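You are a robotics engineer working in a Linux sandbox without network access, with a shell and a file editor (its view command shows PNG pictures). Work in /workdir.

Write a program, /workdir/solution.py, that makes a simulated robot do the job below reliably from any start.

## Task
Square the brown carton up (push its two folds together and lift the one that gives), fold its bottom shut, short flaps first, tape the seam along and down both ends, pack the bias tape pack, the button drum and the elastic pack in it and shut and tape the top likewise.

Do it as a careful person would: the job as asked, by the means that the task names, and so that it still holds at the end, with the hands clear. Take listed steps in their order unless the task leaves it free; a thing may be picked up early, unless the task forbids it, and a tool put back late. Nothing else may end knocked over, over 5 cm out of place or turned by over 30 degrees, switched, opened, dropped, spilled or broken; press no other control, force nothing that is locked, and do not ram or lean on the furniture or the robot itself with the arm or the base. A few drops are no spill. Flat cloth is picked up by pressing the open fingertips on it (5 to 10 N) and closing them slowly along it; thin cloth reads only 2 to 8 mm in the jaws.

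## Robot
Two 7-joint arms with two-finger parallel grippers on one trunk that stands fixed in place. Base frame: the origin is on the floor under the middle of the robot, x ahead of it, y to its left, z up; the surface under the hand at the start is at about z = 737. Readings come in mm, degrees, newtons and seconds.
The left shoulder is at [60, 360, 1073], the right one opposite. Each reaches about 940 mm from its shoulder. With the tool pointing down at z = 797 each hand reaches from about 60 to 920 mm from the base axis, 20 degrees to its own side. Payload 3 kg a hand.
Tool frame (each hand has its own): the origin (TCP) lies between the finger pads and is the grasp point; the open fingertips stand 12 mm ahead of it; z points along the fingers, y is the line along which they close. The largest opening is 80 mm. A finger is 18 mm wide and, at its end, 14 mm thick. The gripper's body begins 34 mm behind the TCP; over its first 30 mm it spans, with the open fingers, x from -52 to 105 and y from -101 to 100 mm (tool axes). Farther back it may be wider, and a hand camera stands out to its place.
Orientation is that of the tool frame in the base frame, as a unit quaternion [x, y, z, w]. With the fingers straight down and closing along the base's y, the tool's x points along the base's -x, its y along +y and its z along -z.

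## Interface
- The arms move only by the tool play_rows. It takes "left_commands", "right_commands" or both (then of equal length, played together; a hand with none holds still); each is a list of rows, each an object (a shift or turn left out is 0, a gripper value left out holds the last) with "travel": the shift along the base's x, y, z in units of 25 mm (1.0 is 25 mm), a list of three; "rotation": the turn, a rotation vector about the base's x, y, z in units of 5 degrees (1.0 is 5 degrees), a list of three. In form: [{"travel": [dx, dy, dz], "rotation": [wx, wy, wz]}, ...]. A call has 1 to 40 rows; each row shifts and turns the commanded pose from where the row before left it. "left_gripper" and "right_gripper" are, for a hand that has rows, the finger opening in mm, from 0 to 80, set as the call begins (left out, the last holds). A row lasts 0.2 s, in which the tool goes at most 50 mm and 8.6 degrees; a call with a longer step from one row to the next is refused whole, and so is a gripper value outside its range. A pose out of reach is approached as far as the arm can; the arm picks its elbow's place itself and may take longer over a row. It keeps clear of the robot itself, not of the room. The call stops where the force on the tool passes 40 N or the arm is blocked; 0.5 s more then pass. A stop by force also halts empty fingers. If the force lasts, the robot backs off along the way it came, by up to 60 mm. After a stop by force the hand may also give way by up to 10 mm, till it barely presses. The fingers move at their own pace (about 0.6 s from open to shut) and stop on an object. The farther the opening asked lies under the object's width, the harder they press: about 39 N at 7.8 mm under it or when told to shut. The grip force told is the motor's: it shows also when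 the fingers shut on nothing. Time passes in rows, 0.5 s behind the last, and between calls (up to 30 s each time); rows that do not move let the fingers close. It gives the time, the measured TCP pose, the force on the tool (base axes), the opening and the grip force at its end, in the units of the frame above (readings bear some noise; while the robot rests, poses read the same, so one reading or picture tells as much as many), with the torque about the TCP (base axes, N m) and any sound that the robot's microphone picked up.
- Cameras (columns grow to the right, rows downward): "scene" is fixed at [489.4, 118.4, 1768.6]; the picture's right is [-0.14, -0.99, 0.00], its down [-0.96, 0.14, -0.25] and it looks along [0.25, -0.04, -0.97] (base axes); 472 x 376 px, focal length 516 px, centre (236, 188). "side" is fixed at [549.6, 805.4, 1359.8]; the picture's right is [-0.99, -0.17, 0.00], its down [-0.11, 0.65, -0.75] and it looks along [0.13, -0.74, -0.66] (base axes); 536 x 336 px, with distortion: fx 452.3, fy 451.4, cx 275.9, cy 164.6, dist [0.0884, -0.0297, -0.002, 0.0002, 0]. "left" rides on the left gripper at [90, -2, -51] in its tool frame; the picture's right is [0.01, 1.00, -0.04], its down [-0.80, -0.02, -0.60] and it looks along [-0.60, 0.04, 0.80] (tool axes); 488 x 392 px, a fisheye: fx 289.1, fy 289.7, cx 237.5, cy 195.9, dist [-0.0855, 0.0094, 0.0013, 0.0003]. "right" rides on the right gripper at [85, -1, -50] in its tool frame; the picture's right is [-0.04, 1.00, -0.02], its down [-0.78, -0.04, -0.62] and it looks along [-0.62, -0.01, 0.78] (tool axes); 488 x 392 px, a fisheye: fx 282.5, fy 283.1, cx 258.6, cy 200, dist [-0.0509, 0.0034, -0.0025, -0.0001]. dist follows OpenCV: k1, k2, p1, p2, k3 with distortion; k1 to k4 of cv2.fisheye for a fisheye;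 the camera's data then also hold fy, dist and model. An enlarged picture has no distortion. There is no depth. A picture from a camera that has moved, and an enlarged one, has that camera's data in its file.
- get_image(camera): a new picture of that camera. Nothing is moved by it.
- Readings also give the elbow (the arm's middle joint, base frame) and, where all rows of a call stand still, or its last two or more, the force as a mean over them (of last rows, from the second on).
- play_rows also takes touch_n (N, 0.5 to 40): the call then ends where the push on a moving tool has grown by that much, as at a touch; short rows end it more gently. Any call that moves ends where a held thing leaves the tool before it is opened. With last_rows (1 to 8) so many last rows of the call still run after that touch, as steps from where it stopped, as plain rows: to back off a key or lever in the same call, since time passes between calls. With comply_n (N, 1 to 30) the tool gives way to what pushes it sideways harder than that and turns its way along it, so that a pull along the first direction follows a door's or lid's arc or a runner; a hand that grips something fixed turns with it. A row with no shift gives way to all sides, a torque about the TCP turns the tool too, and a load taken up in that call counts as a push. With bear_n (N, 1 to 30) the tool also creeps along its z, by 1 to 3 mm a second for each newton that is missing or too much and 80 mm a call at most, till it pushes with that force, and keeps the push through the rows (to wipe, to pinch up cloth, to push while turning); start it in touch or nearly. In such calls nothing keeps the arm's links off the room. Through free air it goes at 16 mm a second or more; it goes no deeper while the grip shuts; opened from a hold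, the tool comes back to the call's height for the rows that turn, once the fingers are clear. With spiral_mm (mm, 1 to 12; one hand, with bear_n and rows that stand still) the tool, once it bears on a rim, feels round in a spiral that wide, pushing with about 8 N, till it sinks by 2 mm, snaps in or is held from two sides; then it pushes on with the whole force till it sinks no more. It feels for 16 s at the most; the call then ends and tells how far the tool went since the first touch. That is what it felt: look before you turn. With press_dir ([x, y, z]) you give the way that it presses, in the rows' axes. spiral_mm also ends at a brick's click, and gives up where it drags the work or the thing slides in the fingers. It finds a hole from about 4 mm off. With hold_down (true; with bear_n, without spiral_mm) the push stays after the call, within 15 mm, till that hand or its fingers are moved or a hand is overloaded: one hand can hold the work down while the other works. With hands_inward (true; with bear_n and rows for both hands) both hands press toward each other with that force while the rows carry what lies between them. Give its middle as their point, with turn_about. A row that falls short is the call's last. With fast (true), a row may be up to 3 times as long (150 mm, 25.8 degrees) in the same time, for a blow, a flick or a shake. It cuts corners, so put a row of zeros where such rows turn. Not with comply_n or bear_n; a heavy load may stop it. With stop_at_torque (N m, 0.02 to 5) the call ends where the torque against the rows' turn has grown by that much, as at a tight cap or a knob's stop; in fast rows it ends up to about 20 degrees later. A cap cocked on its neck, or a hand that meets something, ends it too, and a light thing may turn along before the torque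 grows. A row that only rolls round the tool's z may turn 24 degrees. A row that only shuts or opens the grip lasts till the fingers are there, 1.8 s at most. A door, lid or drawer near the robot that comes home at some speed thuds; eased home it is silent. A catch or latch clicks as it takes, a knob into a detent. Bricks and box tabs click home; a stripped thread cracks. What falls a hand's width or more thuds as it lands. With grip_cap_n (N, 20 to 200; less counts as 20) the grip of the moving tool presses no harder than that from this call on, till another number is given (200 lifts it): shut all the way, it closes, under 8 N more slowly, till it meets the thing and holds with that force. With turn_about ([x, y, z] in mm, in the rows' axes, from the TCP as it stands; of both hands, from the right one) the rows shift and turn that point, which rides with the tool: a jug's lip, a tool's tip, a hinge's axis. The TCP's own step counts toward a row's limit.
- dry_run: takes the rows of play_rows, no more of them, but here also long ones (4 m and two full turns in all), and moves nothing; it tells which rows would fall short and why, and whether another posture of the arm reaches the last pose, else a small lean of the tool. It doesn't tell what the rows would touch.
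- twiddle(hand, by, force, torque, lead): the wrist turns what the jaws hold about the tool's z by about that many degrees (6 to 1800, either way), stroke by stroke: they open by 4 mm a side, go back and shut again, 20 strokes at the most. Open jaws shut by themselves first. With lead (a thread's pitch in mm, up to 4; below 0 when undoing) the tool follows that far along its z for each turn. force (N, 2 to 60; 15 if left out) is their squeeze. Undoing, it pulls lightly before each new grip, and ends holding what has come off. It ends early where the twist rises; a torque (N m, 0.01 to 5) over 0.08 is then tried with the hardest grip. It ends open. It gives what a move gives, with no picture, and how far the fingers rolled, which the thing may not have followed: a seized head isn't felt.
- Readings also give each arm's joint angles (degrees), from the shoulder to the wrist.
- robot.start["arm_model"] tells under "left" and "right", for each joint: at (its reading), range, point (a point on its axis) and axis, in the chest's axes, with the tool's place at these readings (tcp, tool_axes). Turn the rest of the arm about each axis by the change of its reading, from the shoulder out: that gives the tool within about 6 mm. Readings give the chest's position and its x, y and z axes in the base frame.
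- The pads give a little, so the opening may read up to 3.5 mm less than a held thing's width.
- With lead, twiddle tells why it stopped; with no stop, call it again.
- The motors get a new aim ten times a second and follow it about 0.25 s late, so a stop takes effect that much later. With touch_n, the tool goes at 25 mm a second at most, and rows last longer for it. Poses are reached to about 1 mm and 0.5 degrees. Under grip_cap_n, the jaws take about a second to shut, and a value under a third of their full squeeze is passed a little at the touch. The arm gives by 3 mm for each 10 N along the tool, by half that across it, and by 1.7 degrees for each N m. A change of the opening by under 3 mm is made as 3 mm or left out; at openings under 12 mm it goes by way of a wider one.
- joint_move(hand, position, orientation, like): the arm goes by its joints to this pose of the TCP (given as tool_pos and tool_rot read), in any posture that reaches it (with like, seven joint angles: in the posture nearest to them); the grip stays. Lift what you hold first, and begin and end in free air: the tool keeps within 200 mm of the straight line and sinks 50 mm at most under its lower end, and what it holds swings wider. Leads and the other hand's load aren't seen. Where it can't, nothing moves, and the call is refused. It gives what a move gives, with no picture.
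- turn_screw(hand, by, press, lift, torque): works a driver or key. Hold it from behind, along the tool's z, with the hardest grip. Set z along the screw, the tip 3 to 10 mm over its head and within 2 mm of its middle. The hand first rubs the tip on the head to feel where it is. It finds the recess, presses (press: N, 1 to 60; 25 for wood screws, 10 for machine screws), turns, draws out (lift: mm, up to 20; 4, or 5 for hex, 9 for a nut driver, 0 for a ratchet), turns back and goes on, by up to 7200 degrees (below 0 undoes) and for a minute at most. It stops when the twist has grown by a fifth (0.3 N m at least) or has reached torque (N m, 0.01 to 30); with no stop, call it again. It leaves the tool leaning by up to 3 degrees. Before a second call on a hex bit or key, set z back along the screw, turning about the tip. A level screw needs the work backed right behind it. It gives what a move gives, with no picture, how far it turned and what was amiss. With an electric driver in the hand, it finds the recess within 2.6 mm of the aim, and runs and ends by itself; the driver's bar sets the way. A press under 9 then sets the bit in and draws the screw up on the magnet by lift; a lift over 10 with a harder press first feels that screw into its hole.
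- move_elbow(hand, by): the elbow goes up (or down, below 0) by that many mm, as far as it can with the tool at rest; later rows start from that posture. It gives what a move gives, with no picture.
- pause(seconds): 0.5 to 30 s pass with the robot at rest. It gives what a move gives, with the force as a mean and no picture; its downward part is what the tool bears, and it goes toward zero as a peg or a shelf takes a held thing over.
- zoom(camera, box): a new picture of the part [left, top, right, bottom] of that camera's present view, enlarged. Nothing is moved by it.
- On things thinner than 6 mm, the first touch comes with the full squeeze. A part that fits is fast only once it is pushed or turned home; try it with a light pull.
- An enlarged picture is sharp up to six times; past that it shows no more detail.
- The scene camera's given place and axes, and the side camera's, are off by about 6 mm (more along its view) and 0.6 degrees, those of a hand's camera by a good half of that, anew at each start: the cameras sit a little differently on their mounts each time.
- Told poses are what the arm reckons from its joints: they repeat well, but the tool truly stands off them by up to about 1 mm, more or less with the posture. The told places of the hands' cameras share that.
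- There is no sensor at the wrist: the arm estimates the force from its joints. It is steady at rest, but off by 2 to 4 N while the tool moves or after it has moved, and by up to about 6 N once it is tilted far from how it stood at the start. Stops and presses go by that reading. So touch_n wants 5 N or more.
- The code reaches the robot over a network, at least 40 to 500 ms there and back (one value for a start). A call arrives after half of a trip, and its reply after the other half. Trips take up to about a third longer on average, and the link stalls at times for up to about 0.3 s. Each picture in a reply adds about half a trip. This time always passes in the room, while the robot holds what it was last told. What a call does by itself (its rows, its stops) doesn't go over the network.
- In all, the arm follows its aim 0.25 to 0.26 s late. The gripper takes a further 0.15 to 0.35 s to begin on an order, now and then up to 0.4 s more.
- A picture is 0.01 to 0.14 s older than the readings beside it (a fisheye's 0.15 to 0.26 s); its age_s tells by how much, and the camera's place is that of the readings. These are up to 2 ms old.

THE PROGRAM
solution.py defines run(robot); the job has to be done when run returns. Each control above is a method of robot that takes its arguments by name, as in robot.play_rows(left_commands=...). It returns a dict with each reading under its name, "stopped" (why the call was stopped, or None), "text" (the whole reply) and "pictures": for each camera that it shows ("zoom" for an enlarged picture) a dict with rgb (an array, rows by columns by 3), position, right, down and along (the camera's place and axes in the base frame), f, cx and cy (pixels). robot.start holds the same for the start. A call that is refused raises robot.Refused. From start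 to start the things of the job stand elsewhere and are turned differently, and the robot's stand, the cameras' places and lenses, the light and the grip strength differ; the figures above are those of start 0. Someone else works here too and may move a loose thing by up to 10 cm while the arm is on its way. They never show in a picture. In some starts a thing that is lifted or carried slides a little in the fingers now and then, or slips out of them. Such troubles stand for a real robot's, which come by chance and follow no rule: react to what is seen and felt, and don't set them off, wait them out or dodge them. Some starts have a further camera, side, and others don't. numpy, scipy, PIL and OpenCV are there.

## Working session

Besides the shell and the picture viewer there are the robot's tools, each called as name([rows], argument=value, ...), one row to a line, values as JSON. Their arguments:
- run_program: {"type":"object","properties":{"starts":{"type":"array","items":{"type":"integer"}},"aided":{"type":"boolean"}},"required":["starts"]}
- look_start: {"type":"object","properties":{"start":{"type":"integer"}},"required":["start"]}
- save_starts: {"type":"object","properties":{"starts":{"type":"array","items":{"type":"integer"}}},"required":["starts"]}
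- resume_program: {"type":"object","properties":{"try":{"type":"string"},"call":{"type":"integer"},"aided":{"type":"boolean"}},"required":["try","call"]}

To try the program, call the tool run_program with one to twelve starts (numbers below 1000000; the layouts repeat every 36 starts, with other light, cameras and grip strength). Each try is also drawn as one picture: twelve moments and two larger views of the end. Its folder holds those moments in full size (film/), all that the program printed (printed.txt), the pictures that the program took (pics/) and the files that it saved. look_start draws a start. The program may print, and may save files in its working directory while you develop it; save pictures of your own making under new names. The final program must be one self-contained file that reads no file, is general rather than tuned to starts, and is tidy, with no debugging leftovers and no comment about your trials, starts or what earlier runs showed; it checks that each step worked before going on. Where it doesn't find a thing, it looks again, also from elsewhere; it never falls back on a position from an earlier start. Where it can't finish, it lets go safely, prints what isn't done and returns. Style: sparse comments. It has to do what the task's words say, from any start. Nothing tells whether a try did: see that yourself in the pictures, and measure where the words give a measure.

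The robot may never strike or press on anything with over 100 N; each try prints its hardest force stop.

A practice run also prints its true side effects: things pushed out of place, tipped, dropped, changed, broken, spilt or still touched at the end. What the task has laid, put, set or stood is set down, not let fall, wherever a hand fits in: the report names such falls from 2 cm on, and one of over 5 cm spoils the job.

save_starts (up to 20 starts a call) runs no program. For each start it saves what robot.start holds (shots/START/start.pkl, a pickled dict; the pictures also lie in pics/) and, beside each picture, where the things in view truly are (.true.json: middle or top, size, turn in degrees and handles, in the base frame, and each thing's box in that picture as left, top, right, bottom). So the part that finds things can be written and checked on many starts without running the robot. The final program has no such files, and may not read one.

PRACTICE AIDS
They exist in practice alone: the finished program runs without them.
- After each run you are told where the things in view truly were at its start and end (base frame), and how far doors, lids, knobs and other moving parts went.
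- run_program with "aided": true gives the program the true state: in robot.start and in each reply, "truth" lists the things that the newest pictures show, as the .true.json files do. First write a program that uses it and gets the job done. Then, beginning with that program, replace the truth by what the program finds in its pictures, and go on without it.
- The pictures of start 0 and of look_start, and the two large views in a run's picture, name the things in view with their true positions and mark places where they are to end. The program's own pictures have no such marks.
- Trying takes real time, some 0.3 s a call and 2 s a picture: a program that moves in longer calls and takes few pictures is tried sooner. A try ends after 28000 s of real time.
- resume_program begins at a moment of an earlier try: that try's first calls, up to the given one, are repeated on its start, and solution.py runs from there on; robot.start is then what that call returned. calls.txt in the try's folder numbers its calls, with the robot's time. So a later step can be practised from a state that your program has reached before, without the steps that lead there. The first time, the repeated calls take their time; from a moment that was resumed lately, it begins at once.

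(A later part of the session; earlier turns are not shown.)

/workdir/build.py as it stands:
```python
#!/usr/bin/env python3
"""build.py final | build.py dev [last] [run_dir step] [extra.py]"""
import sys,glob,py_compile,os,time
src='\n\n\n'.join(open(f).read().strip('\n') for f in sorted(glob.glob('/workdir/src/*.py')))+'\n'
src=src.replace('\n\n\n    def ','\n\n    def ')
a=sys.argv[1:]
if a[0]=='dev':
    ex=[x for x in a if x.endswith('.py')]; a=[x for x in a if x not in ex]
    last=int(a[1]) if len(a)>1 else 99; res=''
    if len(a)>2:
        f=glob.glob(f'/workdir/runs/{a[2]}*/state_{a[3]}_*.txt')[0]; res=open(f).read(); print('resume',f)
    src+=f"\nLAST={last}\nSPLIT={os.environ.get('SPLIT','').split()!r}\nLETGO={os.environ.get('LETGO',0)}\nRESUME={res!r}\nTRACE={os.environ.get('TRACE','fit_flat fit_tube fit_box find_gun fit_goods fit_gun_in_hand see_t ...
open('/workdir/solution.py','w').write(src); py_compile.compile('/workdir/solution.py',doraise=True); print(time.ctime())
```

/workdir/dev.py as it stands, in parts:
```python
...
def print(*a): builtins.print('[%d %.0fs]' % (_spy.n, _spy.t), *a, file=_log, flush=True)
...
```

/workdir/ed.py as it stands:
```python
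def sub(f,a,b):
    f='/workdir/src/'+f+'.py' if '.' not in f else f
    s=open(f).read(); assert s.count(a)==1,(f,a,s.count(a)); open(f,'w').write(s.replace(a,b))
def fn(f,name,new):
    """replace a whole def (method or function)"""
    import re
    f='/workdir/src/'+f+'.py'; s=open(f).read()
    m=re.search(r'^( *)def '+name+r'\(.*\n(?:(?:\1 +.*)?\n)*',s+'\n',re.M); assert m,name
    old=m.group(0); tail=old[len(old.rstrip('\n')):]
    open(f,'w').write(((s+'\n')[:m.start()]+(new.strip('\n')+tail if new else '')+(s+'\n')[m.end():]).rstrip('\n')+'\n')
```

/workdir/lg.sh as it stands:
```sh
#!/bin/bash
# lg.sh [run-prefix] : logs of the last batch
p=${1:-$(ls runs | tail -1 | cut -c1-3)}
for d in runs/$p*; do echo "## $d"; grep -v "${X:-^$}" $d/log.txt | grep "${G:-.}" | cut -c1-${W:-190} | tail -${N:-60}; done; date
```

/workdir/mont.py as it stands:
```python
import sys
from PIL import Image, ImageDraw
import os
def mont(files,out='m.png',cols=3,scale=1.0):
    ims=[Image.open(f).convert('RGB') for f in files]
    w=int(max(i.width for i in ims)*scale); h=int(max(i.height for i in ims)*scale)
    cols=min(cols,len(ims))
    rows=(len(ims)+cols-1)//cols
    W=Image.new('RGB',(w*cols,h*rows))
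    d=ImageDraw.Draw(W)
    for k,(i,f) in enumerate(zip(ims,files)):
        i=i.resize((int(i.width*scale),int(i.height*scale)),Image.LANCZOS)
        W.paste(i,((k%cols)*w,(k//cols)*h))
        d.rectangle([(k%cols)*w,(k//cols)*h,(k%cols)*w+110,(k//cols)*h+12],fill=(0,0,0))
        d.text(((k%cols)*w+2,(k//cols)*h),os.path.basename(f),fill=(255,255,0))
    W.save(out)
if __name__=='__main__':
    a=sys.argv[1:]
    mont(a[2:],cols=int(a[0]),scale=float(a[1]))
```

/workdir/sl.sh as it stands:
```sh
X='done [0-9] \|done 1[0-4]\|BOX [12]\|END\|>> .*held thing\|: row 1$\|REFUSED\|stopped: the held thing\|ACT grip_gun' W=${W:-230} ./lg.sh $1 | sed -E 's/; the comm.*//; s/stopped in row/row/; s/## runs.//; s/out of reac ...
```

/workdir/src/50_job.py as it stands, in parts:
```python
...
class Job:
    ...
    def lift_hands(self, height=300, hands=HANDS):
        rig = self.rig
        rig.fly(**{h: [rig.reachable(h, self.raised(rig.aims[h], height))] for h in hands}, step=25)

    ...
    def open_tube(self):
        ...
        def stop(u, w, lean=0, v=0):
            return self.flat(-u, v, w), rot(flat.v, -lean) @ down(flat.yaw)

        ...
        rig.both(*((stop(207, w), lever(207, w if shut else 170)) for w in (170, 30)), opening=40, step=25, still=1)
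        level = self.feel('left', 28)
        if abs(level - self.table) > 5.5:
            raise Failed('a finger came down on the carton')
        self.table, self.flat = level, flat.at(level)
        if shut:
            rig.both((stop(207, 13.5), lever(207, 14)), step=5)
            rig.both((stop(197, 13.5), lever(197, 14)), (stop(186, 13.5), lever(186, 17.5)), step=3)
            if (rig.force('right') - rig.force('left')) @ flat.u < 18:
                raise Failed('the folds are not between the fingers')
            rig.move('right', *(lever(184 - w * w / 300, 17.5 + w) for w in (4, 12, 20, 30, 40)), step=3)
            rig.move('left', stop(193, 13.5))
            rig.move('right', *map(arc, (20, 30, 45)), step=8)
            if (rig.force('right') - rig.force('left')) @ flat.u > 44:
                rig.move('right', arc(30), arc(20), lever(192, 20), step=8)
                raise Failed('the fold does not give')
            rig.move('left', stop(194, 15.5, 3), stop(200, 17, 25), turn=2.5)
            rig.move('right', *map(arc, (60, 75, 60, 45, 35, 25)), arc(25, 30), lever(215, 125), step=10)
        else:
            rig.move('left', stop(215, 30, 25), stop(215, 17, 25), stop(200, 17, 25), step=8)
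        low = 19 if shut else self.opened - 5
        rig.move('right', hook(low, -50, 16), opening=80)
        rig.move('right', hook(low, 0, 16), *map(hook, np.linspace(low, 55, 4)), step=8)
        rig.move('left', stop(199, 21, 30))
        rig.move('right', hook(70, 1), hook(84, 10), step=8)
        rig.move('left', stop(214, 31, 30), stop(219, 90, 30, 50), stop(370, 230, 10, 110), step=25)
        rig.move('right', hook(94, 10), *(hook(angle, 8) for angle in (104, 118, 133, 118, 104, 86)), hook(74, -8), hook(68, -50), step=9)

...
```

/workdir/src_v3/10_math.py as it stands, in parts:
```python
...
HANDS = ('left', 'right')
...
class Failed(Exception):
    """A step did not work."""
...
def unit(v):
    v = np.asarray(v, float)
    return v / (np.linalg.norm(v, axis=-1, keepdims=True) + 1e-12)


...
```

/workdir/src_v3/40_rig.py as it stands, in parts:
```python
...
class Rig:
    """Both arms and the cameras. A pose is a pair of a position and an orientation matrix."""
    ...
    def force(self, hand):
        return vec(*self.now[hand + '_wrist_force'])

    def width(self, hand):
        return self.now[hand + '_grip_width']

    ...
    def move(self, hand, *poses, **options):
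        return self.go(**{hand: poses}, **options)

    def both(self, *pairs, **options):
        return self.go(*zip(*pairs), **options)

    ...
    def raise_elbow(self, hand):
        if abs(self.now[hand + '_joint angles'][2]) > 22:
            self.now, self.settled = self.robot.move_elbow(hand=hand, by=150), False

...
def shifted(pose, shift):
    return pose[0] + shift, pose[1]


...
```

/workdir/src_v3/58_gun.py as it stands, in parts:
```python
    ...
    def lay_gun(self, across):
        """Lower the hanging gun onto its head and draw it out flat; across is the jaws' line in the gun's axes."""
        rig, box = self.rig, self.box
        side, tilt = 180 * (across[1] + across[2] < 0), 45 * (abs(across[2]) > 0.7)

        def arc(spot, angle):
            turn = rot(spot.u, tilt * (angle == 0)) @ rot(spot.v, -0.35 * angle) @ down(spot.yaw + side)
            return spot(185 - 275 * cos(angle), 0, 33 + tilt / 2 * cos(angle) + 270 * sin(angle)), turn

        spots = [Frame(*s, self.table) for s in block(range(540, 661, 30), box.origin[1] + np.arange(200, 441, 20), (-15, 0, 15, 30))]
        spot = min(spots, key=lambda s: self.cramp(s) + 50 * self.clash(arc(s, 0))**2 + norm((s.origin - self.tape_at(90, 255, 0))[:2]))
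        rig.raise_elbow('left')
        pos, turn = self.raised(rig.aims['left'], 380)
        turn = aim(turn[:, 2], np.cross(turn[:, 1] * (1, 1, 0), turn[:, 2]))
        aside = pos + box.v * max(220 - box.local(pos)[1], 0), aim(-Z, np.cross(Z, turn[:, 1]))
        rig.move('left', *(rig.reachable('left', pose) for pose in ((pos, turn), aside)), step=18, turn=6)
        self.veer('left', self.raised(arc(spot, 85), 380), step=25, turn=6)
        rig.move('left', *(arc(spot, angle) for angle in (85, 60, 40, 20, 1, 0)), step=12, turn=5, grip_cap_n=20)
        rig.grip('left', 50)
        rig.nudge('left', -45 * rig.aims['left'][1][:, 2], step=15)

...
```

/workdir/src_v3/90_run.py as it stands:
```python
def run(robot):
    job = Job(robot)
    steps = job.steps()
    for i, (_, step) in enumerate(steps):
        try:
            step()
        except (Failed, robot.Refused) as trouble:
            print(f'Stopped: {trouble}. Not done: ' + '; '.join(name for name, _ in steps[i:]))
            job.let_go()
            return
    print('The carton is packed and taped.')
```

```bash
cd /workdir && cat > /tmp/e.py <<'E'
from ed import *
fn('50_job','squeeze','''    def pressure(self):
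        """How hard the hands press toward each other, both counted."""
        rig = self.rig
        return (rig.force('left') - rig.force('right')) @ unit((rig.aims['left'][0] - rig.aims['right'][0]) * (1, 1, 0))

    def squeeze(self, pair):
        self.rig.both(pair, step=4)
        if self.pressure() < 10:
            raise Failed('the carton is not between the hands')
''')
sub('50_job',"(rig.force('right') - rig.force('left')) @ flat.u < 18","self.pressure() < 18")
sub('50_job',"(rig.force('right') - rig.force('left')) @ flat.u > 44","self.pressure() > 44")
sub('50_job',"""        rig.move('left', stop(214, 31, 30)""","""        rig.raise_elbow('left')
        rig.move('left', stop(214, 31, 30)""")
fn('65_pack','let_go','''    def lower_carton(self):
        rig = self.rig
        if self.pressure() > 10 and rig.aims['left'][1][:, 2] @ rig.aims['right'][1][:, 2] < -0.8:
            rig.both([shifted(rig.aims[h], -Z * 130) for h in HANDS], step=5, touch_n=8)

    def back_off(self):
        rig = self.rig
        rig.both([rig.aims[h] for h in HANDS], opening=[max(rig.width(h), 40) for h in HANDS], still=5)
        rig.both([(pos - 40 * turn[:, 2], turn) for pos, turn in map(rig.aims.get, HANDS)], step=8)

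    def let_go(self):
        """Set down what the hands hold and take them clear."""
        unload = self.give_up_gun if self.hold else self.put_back if self.taken_at else self.lower_carton
        for chore in (unload, self.back_off, lambda: self.lift_hands(340)):
            try:
                chore()
            except (Failed, self.rig.robot.Refused) as trouble:
                print('While letting go:', trouble)
''')
sub('90_run',"except (Failed, robot.Refused) as trouble:","except Exception as trouble:")
E
PYTHONPATH=$PYTHONPATH:. python3 /tmp/e.py; cat > exp/abort.py <<'E'

import os
_when = {(1, 1): 0}
_plan = [('stand_up', 3), ('turn_over', 2), ('fold_short_flaps', 13), ('tape_seam', 1), ('tape_near_end', 1), ('set_down', 2)]
_go3 = Rig.go; _cnt = {}
def _go4(self, *a, **k):
    r = _go3(self, *a, **k)
    if not _cnt:
        x = round(_spy.T['button drum']['centre'][0]); _cnt['i'] = int(np.argmin([abs(x - v) for v in (669, 524, 655, 594, 545, 518)])); _cnt['n'] = 0
    name, n = _plan[_cnt['i']]; f = sys._getframe(1); names = []
    while f: names.append(f.f_code.co_name); f = f.f_back
    if name in names and 'shove' not in names and 'travel' not in names and not (name == 'turn_over' and 'squeeze' in names):
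        _cnt['n'] += 1
        if _cnt['n'] == n: raise RuntimeError('abort in ' + name)
    return r
Rig.go = _go4
E
TRACE=none LETGO=1 ./build.py dev 99 exp/abort.py
```

```text
Tue Jan  5 01:52:32 2027
```

run_program(starts=[117,133,143,125], aided=true)

```text
start 117: the program ran to its end; ended at 120 s after 63 calls; force stops 0; side effects: none; picture: runs/104_start117/film.png
truly, at the start (base frame, mm): brown carton middle [626.0, 177.0, 746.0], turned -82.0 degrees; bias tape pack middle [595.0, -203.0, 771.0], turned -173.0 degrees; brown carton inside top [582.0, 171.0, 823.0], turned -82.0 degrees; button drum middle [669.0, -146.0, 772.0], turned -167.0 degrees; elastic pack middle [673.0, -267.0, 770.0], turned -89.0 degrees; brown carton left wall middle [622.0, 211.0, 753.0], turned to 2.0 degrees (shut 90.0, open 0.0); order board middle [635.0, -209.0, 750.0], turned -167.0 degrees; brown carton left top flap middle [706.0, 223.0, 753.0], turned to 0.0 degrees (shut 90.0, open 0.0); brown carton left bottom flap middle [537.0, 200.0, 753.0], turned to 0.0 degrees (shut 90.0, open 0.0); red tape gun middle [606.0, 396.0, 773.0], turned 11.0 degrees; brown carton front top flap middle [714.0, 189.0, 746.0], turned to 0.0 degrees (shut 90.0, open 0.0); brown carton front bottom flap middle [538.0, 165.0, 746.0], turned to 0.0 degrees (shut 90.0, open 0.0); brown carton right bottom flap middle [567.0, -18.0, 749.0], turned to -0.0 degrees (shut 90.0, open 0.0); carton leaflet middle [918.0, 193.0, 877.0], turned -89.0 degrees; brown carton back bottom flap middle [558.0, 16.0, 755.0], turned to 0.0 degrees (shut 90.0, open 0.0); brown carton back wall middle [647.0, 28.0, 755.0], turned to 178.0 degrees (shut 90.0, open 0.0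)
truly, at the end (base frame, mm): brown carton middle [352.0, 71.0, 871.0], turned -90.0 degrees; bias tape pack middle [595.0, -203.0, 771.0], turned -173.0 degrees; brown carton inside top [429.0, 71.0, 915.0], turned -90.0 degrees; button drum middle [669.0, -146.0, 772.0], turned -167.0 degrees; elastic pack middle [673.0, -267.0, 770.0], turned -89.0 degrees; brown carton left bottom flap middle [429.0, 182.0, 956.0], turned to 0.0 degrees (shut 90.0, open 0.0); brown carton right bottom flap middle [429.0, -42.0, 956.0], turned to -0.0 degrees (shut 90.0, open 0.0); brown carton back bottom flap middle [506.0, 70.0, 960.0], turned to 0.0 degrees (shut 90.0, open 0.0); brown carton right wall middle [429.0, -42.0, 871.0], turned to 89.5 degrees (shut 90.0, open 0.0); brown carton left wall middle [429.0, 182.0, 871.0], turned to 89.5 degrees (shut 90.0, open 0.0); brown carton front bottom flap middle [352.0, 71.0, 960.0], turned to 0.0 degrees (shut 90.0, open 0.0); brown carton back wall middle [506.0, 70.0, 871.0], turned to 90.5 degrees (shut 90.0, open 0.0); brown carton right top flap middle [429.0, -42.0, 786.0], turned to -0.0 degrees (shut 90.0, open 0.0); brown carton left top flap middle [429.0, 182.0, 786.0], turned to 0.0 degrees (shut 90.0, open 0.0); brown carton back top flap middle [505.0, 70.0, 782.0], turned to 0.3 degrees (shut 90.0, open 0.0); brown carton front top flap middle [352.0, 71.0, 782.0], turned to 0.3 degrees (shut 90.0, open 0.0)
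truly, parts that move: brown carton left wall turns from 90 (shut) to 0 (open) degrees: 2 at the start, 2 to 90.3 on the way, 89.5 at the end; brown carton left top flap turns from 90 (shut) to 0 (open) degrees: 0 at the start, 0 to 0 on the way, 0 at the end; brown carton left bottom flap turns from 90 (shut) to 0 (open) degrees: 0 at the start, 0 to 0 on the way, 0 at the end; brown carton front top flap turns from 90 (shut) to 0 (open) degrees: 0 at the start, 0 to 0.3 on the way, 0.3 at the end; brown carton front bottom flap turns from 90 (shut) to 0 (open) degrees: 0 at the start, 0 to 0.1 on the way, 0 at the end; brown carton right bottom flap turns from 90 (shut) to 0 (open) degrees: -0 at the start, -0 to -0 on the way, -0 at the end; brown carton back bottom flap turns from 90 (shut) to 0 (open) degrees: 0 at the start, 0 to 0 on the way, 0 at the end; brown carton back wall turns from 90 (shut) to 0 (open) degrees: 178 at the start, 89.7 to 178 on the way, 90.5 at the end

start 133: the program ran to its end; ended at 458 s after 193 calls; force stops 0; side effects: none; picture: runs/104_start133/film.png
truly, at the start (base frame, mm): bias tape pack middle [564.0, -368.0, 759.0], turned -125.0 degrees; brown carton inside top [608.0, 36.0, 810.0], turned -176.0 degrees; button drum middle [524.0, -283.0, 760.0], turned -93.0 degrees; elastic pack middle [632.0, -306.0, 758.0], turned 22.0 degrees; brown carton left bottom flap middle [640.0, 79.0, 740.0], turned to 0.0 degrees (shut 90.0, open 0.0); order board middle [563.0, -326.0, 738.0], turned -105.0 degrees; small yellow t-shirt middle [555.0, -570.0, 784.0], its own corners (two of the hem, then the upper outer ends) [[542.0, -649.0, 753.0], [550.0, -576.0, 753.0], [662.0, -544.0, 753.0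], [468.0, -607.0, 753.0]], the middle of its top edge [596.0, -493.0, 757.0], 21% lying open; brown carton front bottom flap middle [605.0, 80.0, 734.0], turned to 0.0 degrees (shut 90.0, open 0.0); red tape gun middle [655.0, 319.0, 761.0], turned 0.0 degrees; brown carton left wall middle [646.0, -6.0, 740.0], turned to 2.0 degrees (shut 90.0, open 0.0); dark willow basket middle [563.0, -575.0, 769.0], turned -13.0 degrees; brown carton back bottom flap middle [455.0, 71.0, 743.0], turned to 0.0 degrees (shut 90.0, open 0.0); brown carton left top flap middle [651.0, -91.0, 740.0], turned to 0.0 degrees (shut 90.0, open 0.0); brown carton front top flap middle [616.0, -97.0, 734.0], turned to 0.0 degrees (shut 90.0, open 0.0); brown carton back wall middle [461.0, -18.0, 743.0], turned to 178.0 degrees (shut 90.0, open 0.0); brown carton right bottom flap middle [420.0, 65.0, 736.0], turned to -0.0 degrees (shut 90.0, open 0.0)
truly, at the end (base frame, mm): brown carton middle [562.0, -45.0, 845.0], turned 100.0 degrees; bias tape pack middle [564.0, -368.0, 759.0], turned -125.0 degrees; brown carton inside top [593.0, 39.0, 849.0], turned 100.0 degrees; button drum middle [524.0, -283.0, 760.0], turned -93.0 degrees; elastic pack middle [632.0, -306.0, 758.0], turned 22.0 degrees; brown carton left wall middle [550.0, 26.0, 957.0], turned to 87.4 degrees (shut 90.0, open 0.0); brown carton left top flap middle [466.0, 12.0, 957.0], turned to 0.0 degrees (shut 90.0, open 0.0); brown carton left bottom flap middle [596.0, 34.0, 919.0], turned to 89.8 degrees (shut 90.0, open 0.0); brown carton back wall middle [536.0, 107.0, 845.0], turned to 92.6 degrees (shut 90.0, open 0.0); brown carton front bottom flap middle [605.0, 2.0, 847.0], turned to 90.1 degrees (shut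 90.0, open 0.0); brown carton back bottom flap middle [592.0, 78.0, 844.0], turned to 90.1 degrees (shut 90.0, open 0.0); brown carton back top flap middle [448.0, 91.0, 845.0], turned to 0.4 degrees (shut 90.0, open 0.0); brown carton front top flap middle [475.0, -60.0, 845.0], turned to -0.3 degrees (shut 90.0, open 0.0); brown carton right bottom flap middle [594.0, 44.0, 772.0], turned to 89.8 degrees (shut 90.0, open 0.0); brown carton right top flap middle [464.0, 21.0, 734.0], turned to 0.2 degrees (shut 90.0, open 0.0); red tape gun middle [653.0, 318.0, 761.0], turned 0.0 degrees
truly, parts that move: brown carton left bottom flap turns from 90 (shut) to 0 (open) degrees: 0 at the start, 0 to 99.7 on the way, 89.8 at the end; brown carton front bottom flap turns from 90 (shut) to 0 (open) degrees: 0 at the start, -0.1 to 90.3 on the way, 90.1 at the end; brown carton left wall turns from 90 (shut) to 0 (open) degrees: 2 at the start, 2 to 90.4 on the way, 87.4 at the end; brown carton back bottom flap turns from 90 (shut) to 0 (open) degrees: 0 at the start, 0 to 90.3 on the way, 90.1 at the end; brown carton left top flap turns from 90 (shut) to 0 (open) degrees: 0 at the start, 0 to 0 on the way, 0 at the end; brown carton front top flap turns from 90 (shut) to 0 (open) degrees: 0 at the start, -2.3 to 3.9 on the way, -0.3 at the end; brown carton back wall turns from 90 (shut) to 0 (open) degrees: 178 at the start, 89.6 to 178 on the way, 92.6 at the end; brown carton right bottom flap turns from 90 (shut) to 0 (open) degrees: -0 at the start, -0 to 91.2 on the way, 89.8 at the end

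start 143: the program ran to its end; ended at 208 s after 86 calls; force stops 0; side effects: none; picture: runs/104_start143/film.png
truly, at the start (base frame, mm): bias tape pack middle [593.0, -146.0, 774.0], turned -47.0 degrees; brown carton inside top [537.0, 236.0, 826.0], turned -130.0 degrees; button drum middle [655.0, -81.0, 776.0], turned -161.0 degrees; elastic pack middle [696.0, -181.0, 773.0], turned 86.0 degrees; order board middle [629.0, -143.0, 753.0], turned -161.0 degrees; brown carton left bottom flap middle [529.0, 289.0, 756.0], turned to 0.0 degrees (shut 90.0, open 0.0); brown carton back top flap middle [541.0, 35.0, 759.0], turned to 0.0 degrees (shut 90.0, open 0.0); brown carton right top flap middle [516.0, 11.0, 752.0], turned to -0.0 degrees (shut 90.0, open 0.0); brown carton left wall middle [593.0, 234.0, 756.0], turned to 2.0 degrees (shut 90.0, open 0.0); brown carton front bottom flap middle [503.0, 265.0, 750.0], turned to 0.0 degrees (shut 90.0, open 0.0); red tape gun middle [650.0, 494.0, 777.0], turned 16.0 degrees; small yellow t-shirt middle [639.0, -408.0, 799.0], its own corners (two of the hem, then the upper outer ends) [[663.0, -483.0, 769.0], [637.0, -415.0, 769.0], [723.0, -336.0, 769.0], [578.0, -480.0, 769.0]], the middle of its top edge [641.0, -320.0, 773.0], 20% lying open; brown carton left top flap middle [658.0, 179.0, 756.0], turned to 0.0 degrees (shut 90.0, open 0.0); brown carton right wall middle [451.0, 66.0, 752.0], turned to 2.0 degrees (shut 90.0, open 0.0); brown carton front top flap middle [638.0, 150.0, 750.0], turned to 0.0 degrees (shut 90.0, open 0.0); brown carton back wall middle [474.0, 93.0, 759.0], turned to 178.0 degrees (shut 90.0, open 0.0)
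truly, at the end (base frame, mm): brown carton middle [336.0, 125.0, 874.0], turned -87.0 degrees; bias tape pack middle [593.0, -146.0, 774.0], turned -47.0 degrees; brown carton inside top [413.0, 130.0, 919.0], turned -87.0 degrees; button drum middle [655.0, -81.0, 776.0], turned -161.0 degrees; elastic pack middle [696.0, -181.0, 773.0], turned 86.0 degrees; brown carton back bottom flap middle [471.0, 134.0, 959.0], turned to 28.7 degrees (shut 90.0, open 0.0); brown carton left bottom flap middle [409.0, 204.0, 925.0], turned to 84.8 degrees (shut 90.0, open 0.0); brown carton right bottom flap middle [417.0, 56.0, 925.0], turned to 83.6 degrees (shut 90.0, open 0.0); brown carton front bottom flap middle [336.0, 125.0, 963.0], turned to 0.3 degrees (shut 90.0, open 0.0); brown carton left wall middle [407.0, 242.0, 874.0], turned to 90.3 degrees (shut 90.0, open 0.0); brown carton right wall middle [419.0, 18.0, 874.0], turned to 90.3 degrees (shut 90.0, open 0.0); brown carton back wall middle [490.0, 135.0, 874.0], turned to 89.7 degrees (shut 90.0, open 0.0); brown carton left top flap middle [407.0, 242.0, 790.0], turned to -0.0 degrees (shut 90.0, open 0.0); brown carton right top flap middle [419.0, 18.0, 790.0], turned to 0.0 degrees (shut 90.0, open 0.0); brown carton back top flap middle [490.0, 135.0, 786.0], turned to -1.4 degrees (shut 90.0, open 0.0); brown carton front top flap middle [337.0, 125.0, 786.0], turned to 1.4 degrees (shut 90.0, open 0.0)
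truly, parts that move: brown carton left bottom flap turns from 90 (shut) to 0 (open) degrees: 0 at the start, 0 to 99.6 on the way, 84.8 at the end; brown carton back top flap turns from 90 (shut) to 0 (open) degrees: 0 at the start, -1.9 to 1 on the way, -1.4 at the end; brown carton right top flap turns from 90 (shut) to 0 (open) degrees: -0 at the start, -0 to -0 on the way, 0 at the end; brown carton left wall turns from 90 (shut) to 0 (open) degrees: 2 at the start, 2 to 90.8 on the way, 90.3 at the end; brown carton front bottom flap turns from 90 (shut) to 0 (open) degrees: 0 at the start, 0 to 0.3 on the way, 0.3 at the end; brown carton left top flap turns from 90 (shut) to 0 (open) degrees: 0 at the start, 0 to 0 on the way, -0 at the end; brown carton right wall turns from 90 (shut) to 0 (open) degrees: 2 at the start, 2 to 90.8 on the way, 90.3 at the end; brown carton front top flap turns from 90 (shut) to 0 (open) degrees: 0 at the start, 0 to 3.6 on the way, 1.4 at the end

start 125: the program ran to its end; ended at 311 s after 150 calls; force stops 0; side effects: none; picture: runs/104_start125/film.png
truly, at the start (base frame, mm): bias tape pack middle [488.0, -80.0, 771.0], turned -99.0 degrees; brown carton inside top [616.0, 246.0, 823.0], turned 151.0 degrees; button drum middle [594.0, -51.0, 772.0], turned 168.0 degrees; elastic pack middle [559.0, -133.0, 770.0], turned -100.0 degrees; brown carton back bottom flap middle [507.0, 358.0, 756.0], turned to 0.0 degrees (shut 90.0, open 0.0); brown carton back wall middle [463.0, 281.0, 756.0], turned to 178.0 degrees (shut 90.0, open 0.0); brown carton back top flap middle [420.0, 203.0, 756.0], turned to 0.0 degrees (shut 90.0, open 0.0); brown carton right top flap middle [391.0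, 224.0, 749.0], turned to -0.0 degrees (shut 90.0, open 0.0); brown carton front bottom flap middle [638.0, 285.0, 747.0], turned to 0.0 degrees (shut 90.0, open 0.0); small yellow t-shirt middle [556.0, -359.0, 796.0], its own corners (two of the hem, then the upper outer ends) [[546.0, -438.0, 766.0], [551.0, -366.0, 766.0], [662.0, -329.0, 766.0], [470.0, -400.0, 766.0]], the middle of its top edge [593.0, -281.0, 770.0], 21% lying open; brown carton left bottom flap middle [666.0, 264.0, 753.0], turned to 0.0 degrees (shut 90.0, open 0.0); brown carton left wall middle [625.0, 190.0, 753.0], turned to 2.0 degrees (shut 90.0, open 0.0); order board middle [536.0, -91.0, 750.0], turned 168.0 degrees; dark willow basket middle [565.0, -364.0, 782.0], turned -10.0 degrees; brown carton front top flap middle [551.0, 130.0, 747.0], turned to 0.0 degrees (shut 90.0, open 0.0); brown carton left top flap middle [583.0, 116.0, 753.0], turned to 0.0 degrees (shut 90.0, open 0.0)
truly, at the end (base frame, mm): brown carton middle [568.0, 85.0, 871.0], turned 11.0 degrees; bias tape pack middle [492.0, -87.0, 771.0], turned -102.0 degrees; brown carton inside top [554.0, 160.0, 916.0], turned 11.0 degrees; button drum middle [594.0, -51.0, 772.0], turned 168.0 degrees; elastic pack middle [559.0, -133.0, 770.0], turned -100.0 degrees; brown carton front bottom flap middle [562.0, 114.0, 945.0], turned to 52.7 degrees (shut 90.0, open 0.0); brown carton back bottom flap middle [550.0, 207.0, 945.0], turned to 52.6 degrees (shut 90.0, open 0.0); brown carton right bottom flap middle [629.0, 176.0, 919.0], turned to 88.6 degrees (shut 90.0, open 0.0); brown carton left bottom flap middle [484.0, 145.0, 919.0], turned to 88.6 degrees (shut 90.0, open 0.0); brown carton right wall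 middle [666.0, 181.0, 871.0], turned to 87.8 degrees (shut 90.0, open 0.0); brown carton back wall middle [545.0, 236.0, 871.0], turned to 92.2 degrees (shut 90.0, open 0.0); brown carton left wall middle [446.0, 140.0, 871.0], turned to 87.8 degrees (shut 90.0, open 0.0); brown carton front top flap middle [568.0, 85.0, 783.0], turned to 1.1 degrees (shut 90.0, open 0.0); brown carton back top flap middle [545.0, 236.0, 783.0], turned to 0.2 degrees (shut 90.0, open 0.0); brown carton left top flap middle [447.0, 140.0, 786.0], turned to 0.3 degrees (shut 90.0, open 0.0); red tape gun middle [517.0, 451.0, 774.0], turned -15.0 degrees
truly, parts that move: brown carton back bottom flap turns from 90 (shut) to 0 (open) degrees: 0 at the start, 0 to 90.3 on the way, 52.6 at the end; brown carton back wall turns from 90 (shut) to 0 (open) degrees: 178 at the start, 89.8 to 178 on the way, 92.2 at the end; brown carton back top flap turns from 90 (shut) to 0 (open) degrees: 0 at the start, -1.1 to 4.2 on the way, 0.2 at the end; brown carton right top flap turns from 90 (shut) to 0 (open) degrees: -0 at the start, -0.1 to -0 on the way, -0.1 at the end; brown carton front bottom flap turns from 90 (shut) to 0 (open) degrees: 0 at the start, -0.3 to 90.3 on the way, 52.7 at the end; brown carton left bottom flap turns from 90 (shut) to 0 (open) degrees: 0 at the start, 0 to 100 on the way, 88.6 at the end; brown carton left wall turns from 90 (shut) to 0 (open) degrees: 2 at the start, 2 to 90.2 on the way, 87.8 at the end; brown carton front top flap turns from 90 (shut) to 0 (open) degrees: 0 at the start, -3.1 to 3.6 on the way, 1.1 at the end
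```

```bash
cd /workdir; r=$(ls runs | tail -1 | cut -c1-3); bash sl.sh $r; for d in runs/$r*; do grep -E "^[0-9]+ open_tube " $d/moves.txt | tail -3 | awk -F'#' '{split($2,q," "); printf "%s ", q[1]}'; echo; tail -4 $d/moves.txt | cut -d'#' -f1 | cut -c1-150; done; python3 mont.py 4 0.8 $(for d in runs/$r*; do ls $d/film/*.png | tail -1; done)
```

```text
104_start117
56 FAILED 3 stand it upside down RuntimeError('abort in stand_up') _go4:1725 < both:574 < stand_up:905
104_start125
135 FAILED 6 tape the bottom RuntimeError('abort in tape_seam') _go4:1725 < move:571 < roll:1270 < feel_seam:1311 < tape_seam:1323
104_start133
185 FAILED 7 turn the carton over RuntimeError('abort in turn_over') _go4:1725 < both:574 < turn_over:1057
104_start143
80 FAILED 4 fold the short bottom flaps RuntimeError('abort in fold_short_flaps') _go4:1725 < move:571 < fold_short_flaps:970
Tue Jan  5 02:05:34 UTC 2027
-0,18,15,152,81,26,-159 -8,-5,2,140,13,48,-110 -8,-5,2,140,13,48,-110 
60 lower_carton L 474,196,873 F1,-2,-1 w40 R 477,-56,875 F2,-3,-3 w40 W90 B[0 -0 0 0] T[0 -0 0 0] box 429,70,871 y-90 t90 stopped in row 4 (left hand)
61 back_off L 474,196,873 F1,-2,-1 w40 R 477,-56,875 F2,-2,-2 w40 W90 B[0 -0 0 0] T[0 -0 0 0] box 429,70,871 y-90 t90  
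62 back_off L 474,236,874 F1,-2,1 w40 R 477,-96,874 F3,-2,-1 w40 W90 B[0 -0 0 0] T[0 -0 0 0] box 429,70,871 y-90 t90  
63 lift_hands L 474,236,1085 F1,-1,-2 w40 R 476,-96,1084 F3,-2,-1 w40 W90 B[0 -0 0 0] T[0 -0 0 0] box 429,70,871 y-90 t90  
-62,22,37,152,32,27,-148 -61,6,30,127,7,54,-126 -61,6,30,126,7,54,-126 
147 lift_hands L 481,442,1124 F2,-0,-1 w62 R 588,177,939 F2,2,11 w80 W87 B[90 90 90 90] T[0 -0 -2 3] box 547,164,871 y14 t90  
148 back_off L 481,442,1124 F2,-0,-1 w62 R 588,177,939 F2,1,12 w80 W87 B[90 90 90 90] T[0 -0 -2 3] box 547,164,871 y14 t90  
149 back_off L 481,442,1164 F2,1,-1 w62 R 604,167,965 F-2,1,-0 w80 W88 B[89 89 59 63] T[0 -0 1 0] box 556,160,871 y11 t90  
150 lift_hands L 482,442,1164 F1,1,-1 w62 R 583,146,1086 F-0,1,-1 w80 W88 B[89 89 53 53] T[0 -0 1 0] box 556,160,871 y11 t90  
-13,24,32,150,93,17,-164 -23,-9,18,146,18,45,-106 -22,-9,18,146,18,45,-106 
189 lower_carton L 541,123,895 F-1,4,-4 w50 R 573,-57,894 F-1,2,-4 w50 W87 B[90 90 90 90] T[0 0 -0 0] box 549,32,847 y99 t89 stopped in row 4 (right h
190 back_off L 541,123,894 F-1,4,-3 w50 R 572,-57,894 F-1,2,-3 w50 W87 B[90 90 90 90] T[0 0 -0 0] box 549,32,847 y100 t89  
191 back_off L 534,162,895 F-1,1,-3 w50 R 579,-95,894 F-1,6,-4 w50 W87 B[90 90 90 90] T[0 0 -0 0] box 549,31,845 y100 t87  
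192 lift_hands L 533,162,1072 F-1,3,-2 w50 R 579,-96,1072 F-1,4,-4 w50 W87 B[90 90 90 90] T[0 0 -0 0] box 549,31,845 y100 t87  
-39,22,43,155,60,19,-152 -43,-4,31,137,15,51,-118 -43,-4,31,137,16,51,-118 
83  get_image right
84 back_off L 455,192,961 F-1,-1,22 w38 R 471,31,969 F-2,1,5 w80 W88 B[86 89 0 53] T[0 -0 2 -1] box 424,100,874 y-90 t90  
85 back_off L 448,232,960 F-0,-2,4 w40 R 470,31,1007 F-2,-1,1 w80 W91 B[87 85 0 39] T[0 -0 4 -2] box 414,126,890 y-92 t90  
86 lift_hands L 448,232,1089 F-0,-3,0 w40 R 470,30,1088 F-2,0,-1 w80 W90 B[85 84 0 29] T[-0 0 1 -1] box 413,130,874 y-87 t90  
```

View /workdir/m.png

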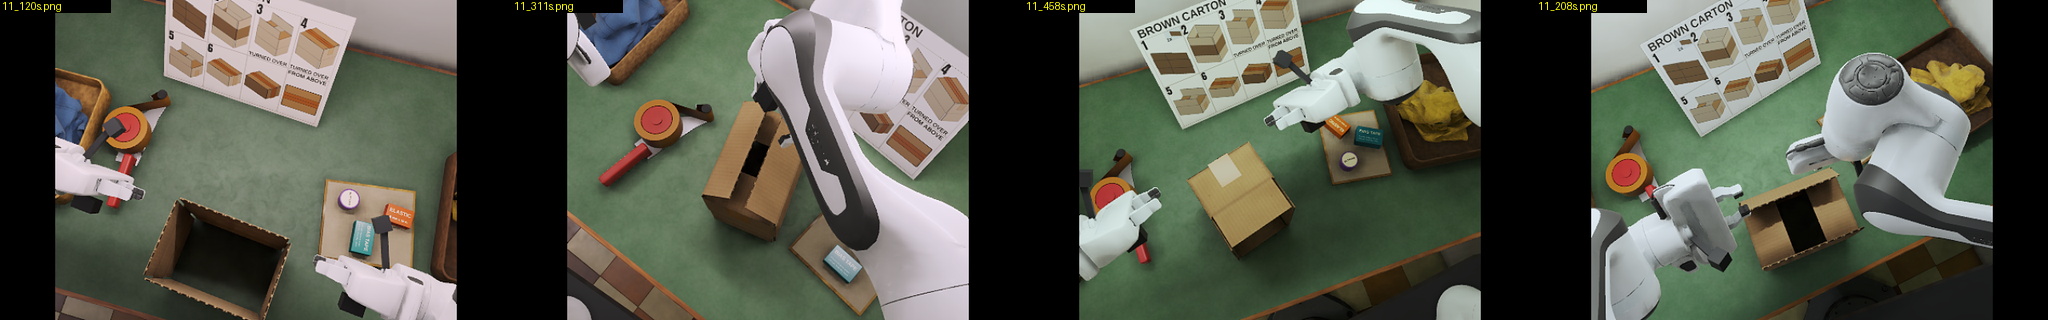

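```bash
cd /workdir && ./build.py final && wc solution.py && cat build.py && ls && python3 -m pyflakes solution.py 2>&1 | head
```

```text
Tue Jan  5 02:05:56 2027
 1592  9605 79423 solution.py
#!/usr/bin/env python3
"""build.py final | build.py dev [last] [run_dir step] [extra.py]"""
import sys,glob,py_compile,os,time
src='\n\n\n'.join(open(f).read().strip('\n') for f in sorted(glob.glob('/workdir/src/*.py')))+'\n'
src=src.replace('\n\n\n    def ','\n\n    def ')
a=sys.argv[1:]
if a[0]=='dev':
    ex=[x for x in a if x.endswith('.py')]; a=[x for x in a if x not in ex]
    last=int(a[1]) if len(a)>1 else 99; res=''
    if len(a)>2:
        f=glob.glob(f'/workdir/runs/{a[2]}*/state_{a[3]}_*.txt')[0]; res=open(f).read(); print('resume',f)
    src+=f"\nLAST={last}\nSPLIT={os.environ.get('SPLIT','').split()!r}\nLETGO={os.environ.get('LETGO',0)}\nRESUME={res!r}\nTRACE={os.environ.get('TRACE','fit_flat fit_tube fit_box find_gun fit_goods fit_gun_in_hand see_tape').split()!r}\n"+open('/workdir/dev.py').read()+''.join(open(x).read() for x in ex)
open('/workdir/solution.py','w').write(src); py_compile.compile('/workdir/solution.py',doraise=True); print(time.ctime())
__pycache__
build.py
cmp.py
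dev.py
dl.sh
dv.sh
e1.py
ed.py
exp
final_v1.py
gaps.py
k2.py
k3.py
k4.py
k5.py
k6.py
k7.py
k8.py
k9.py
kin.py
last.sh
lf.sh
lg.sh
lib.py
m.png
m2.png
mk.sh
mock.py
mont.py
mv.sh
pic.sh
pics
rect.py
rt.sh
runs
shots
sl.sh
sm.sh
solution.py
src
src_v1
src_v2
src_v3
start0
t1.py
vt
walls.pkl
python3.13: No module named pyflakes
```

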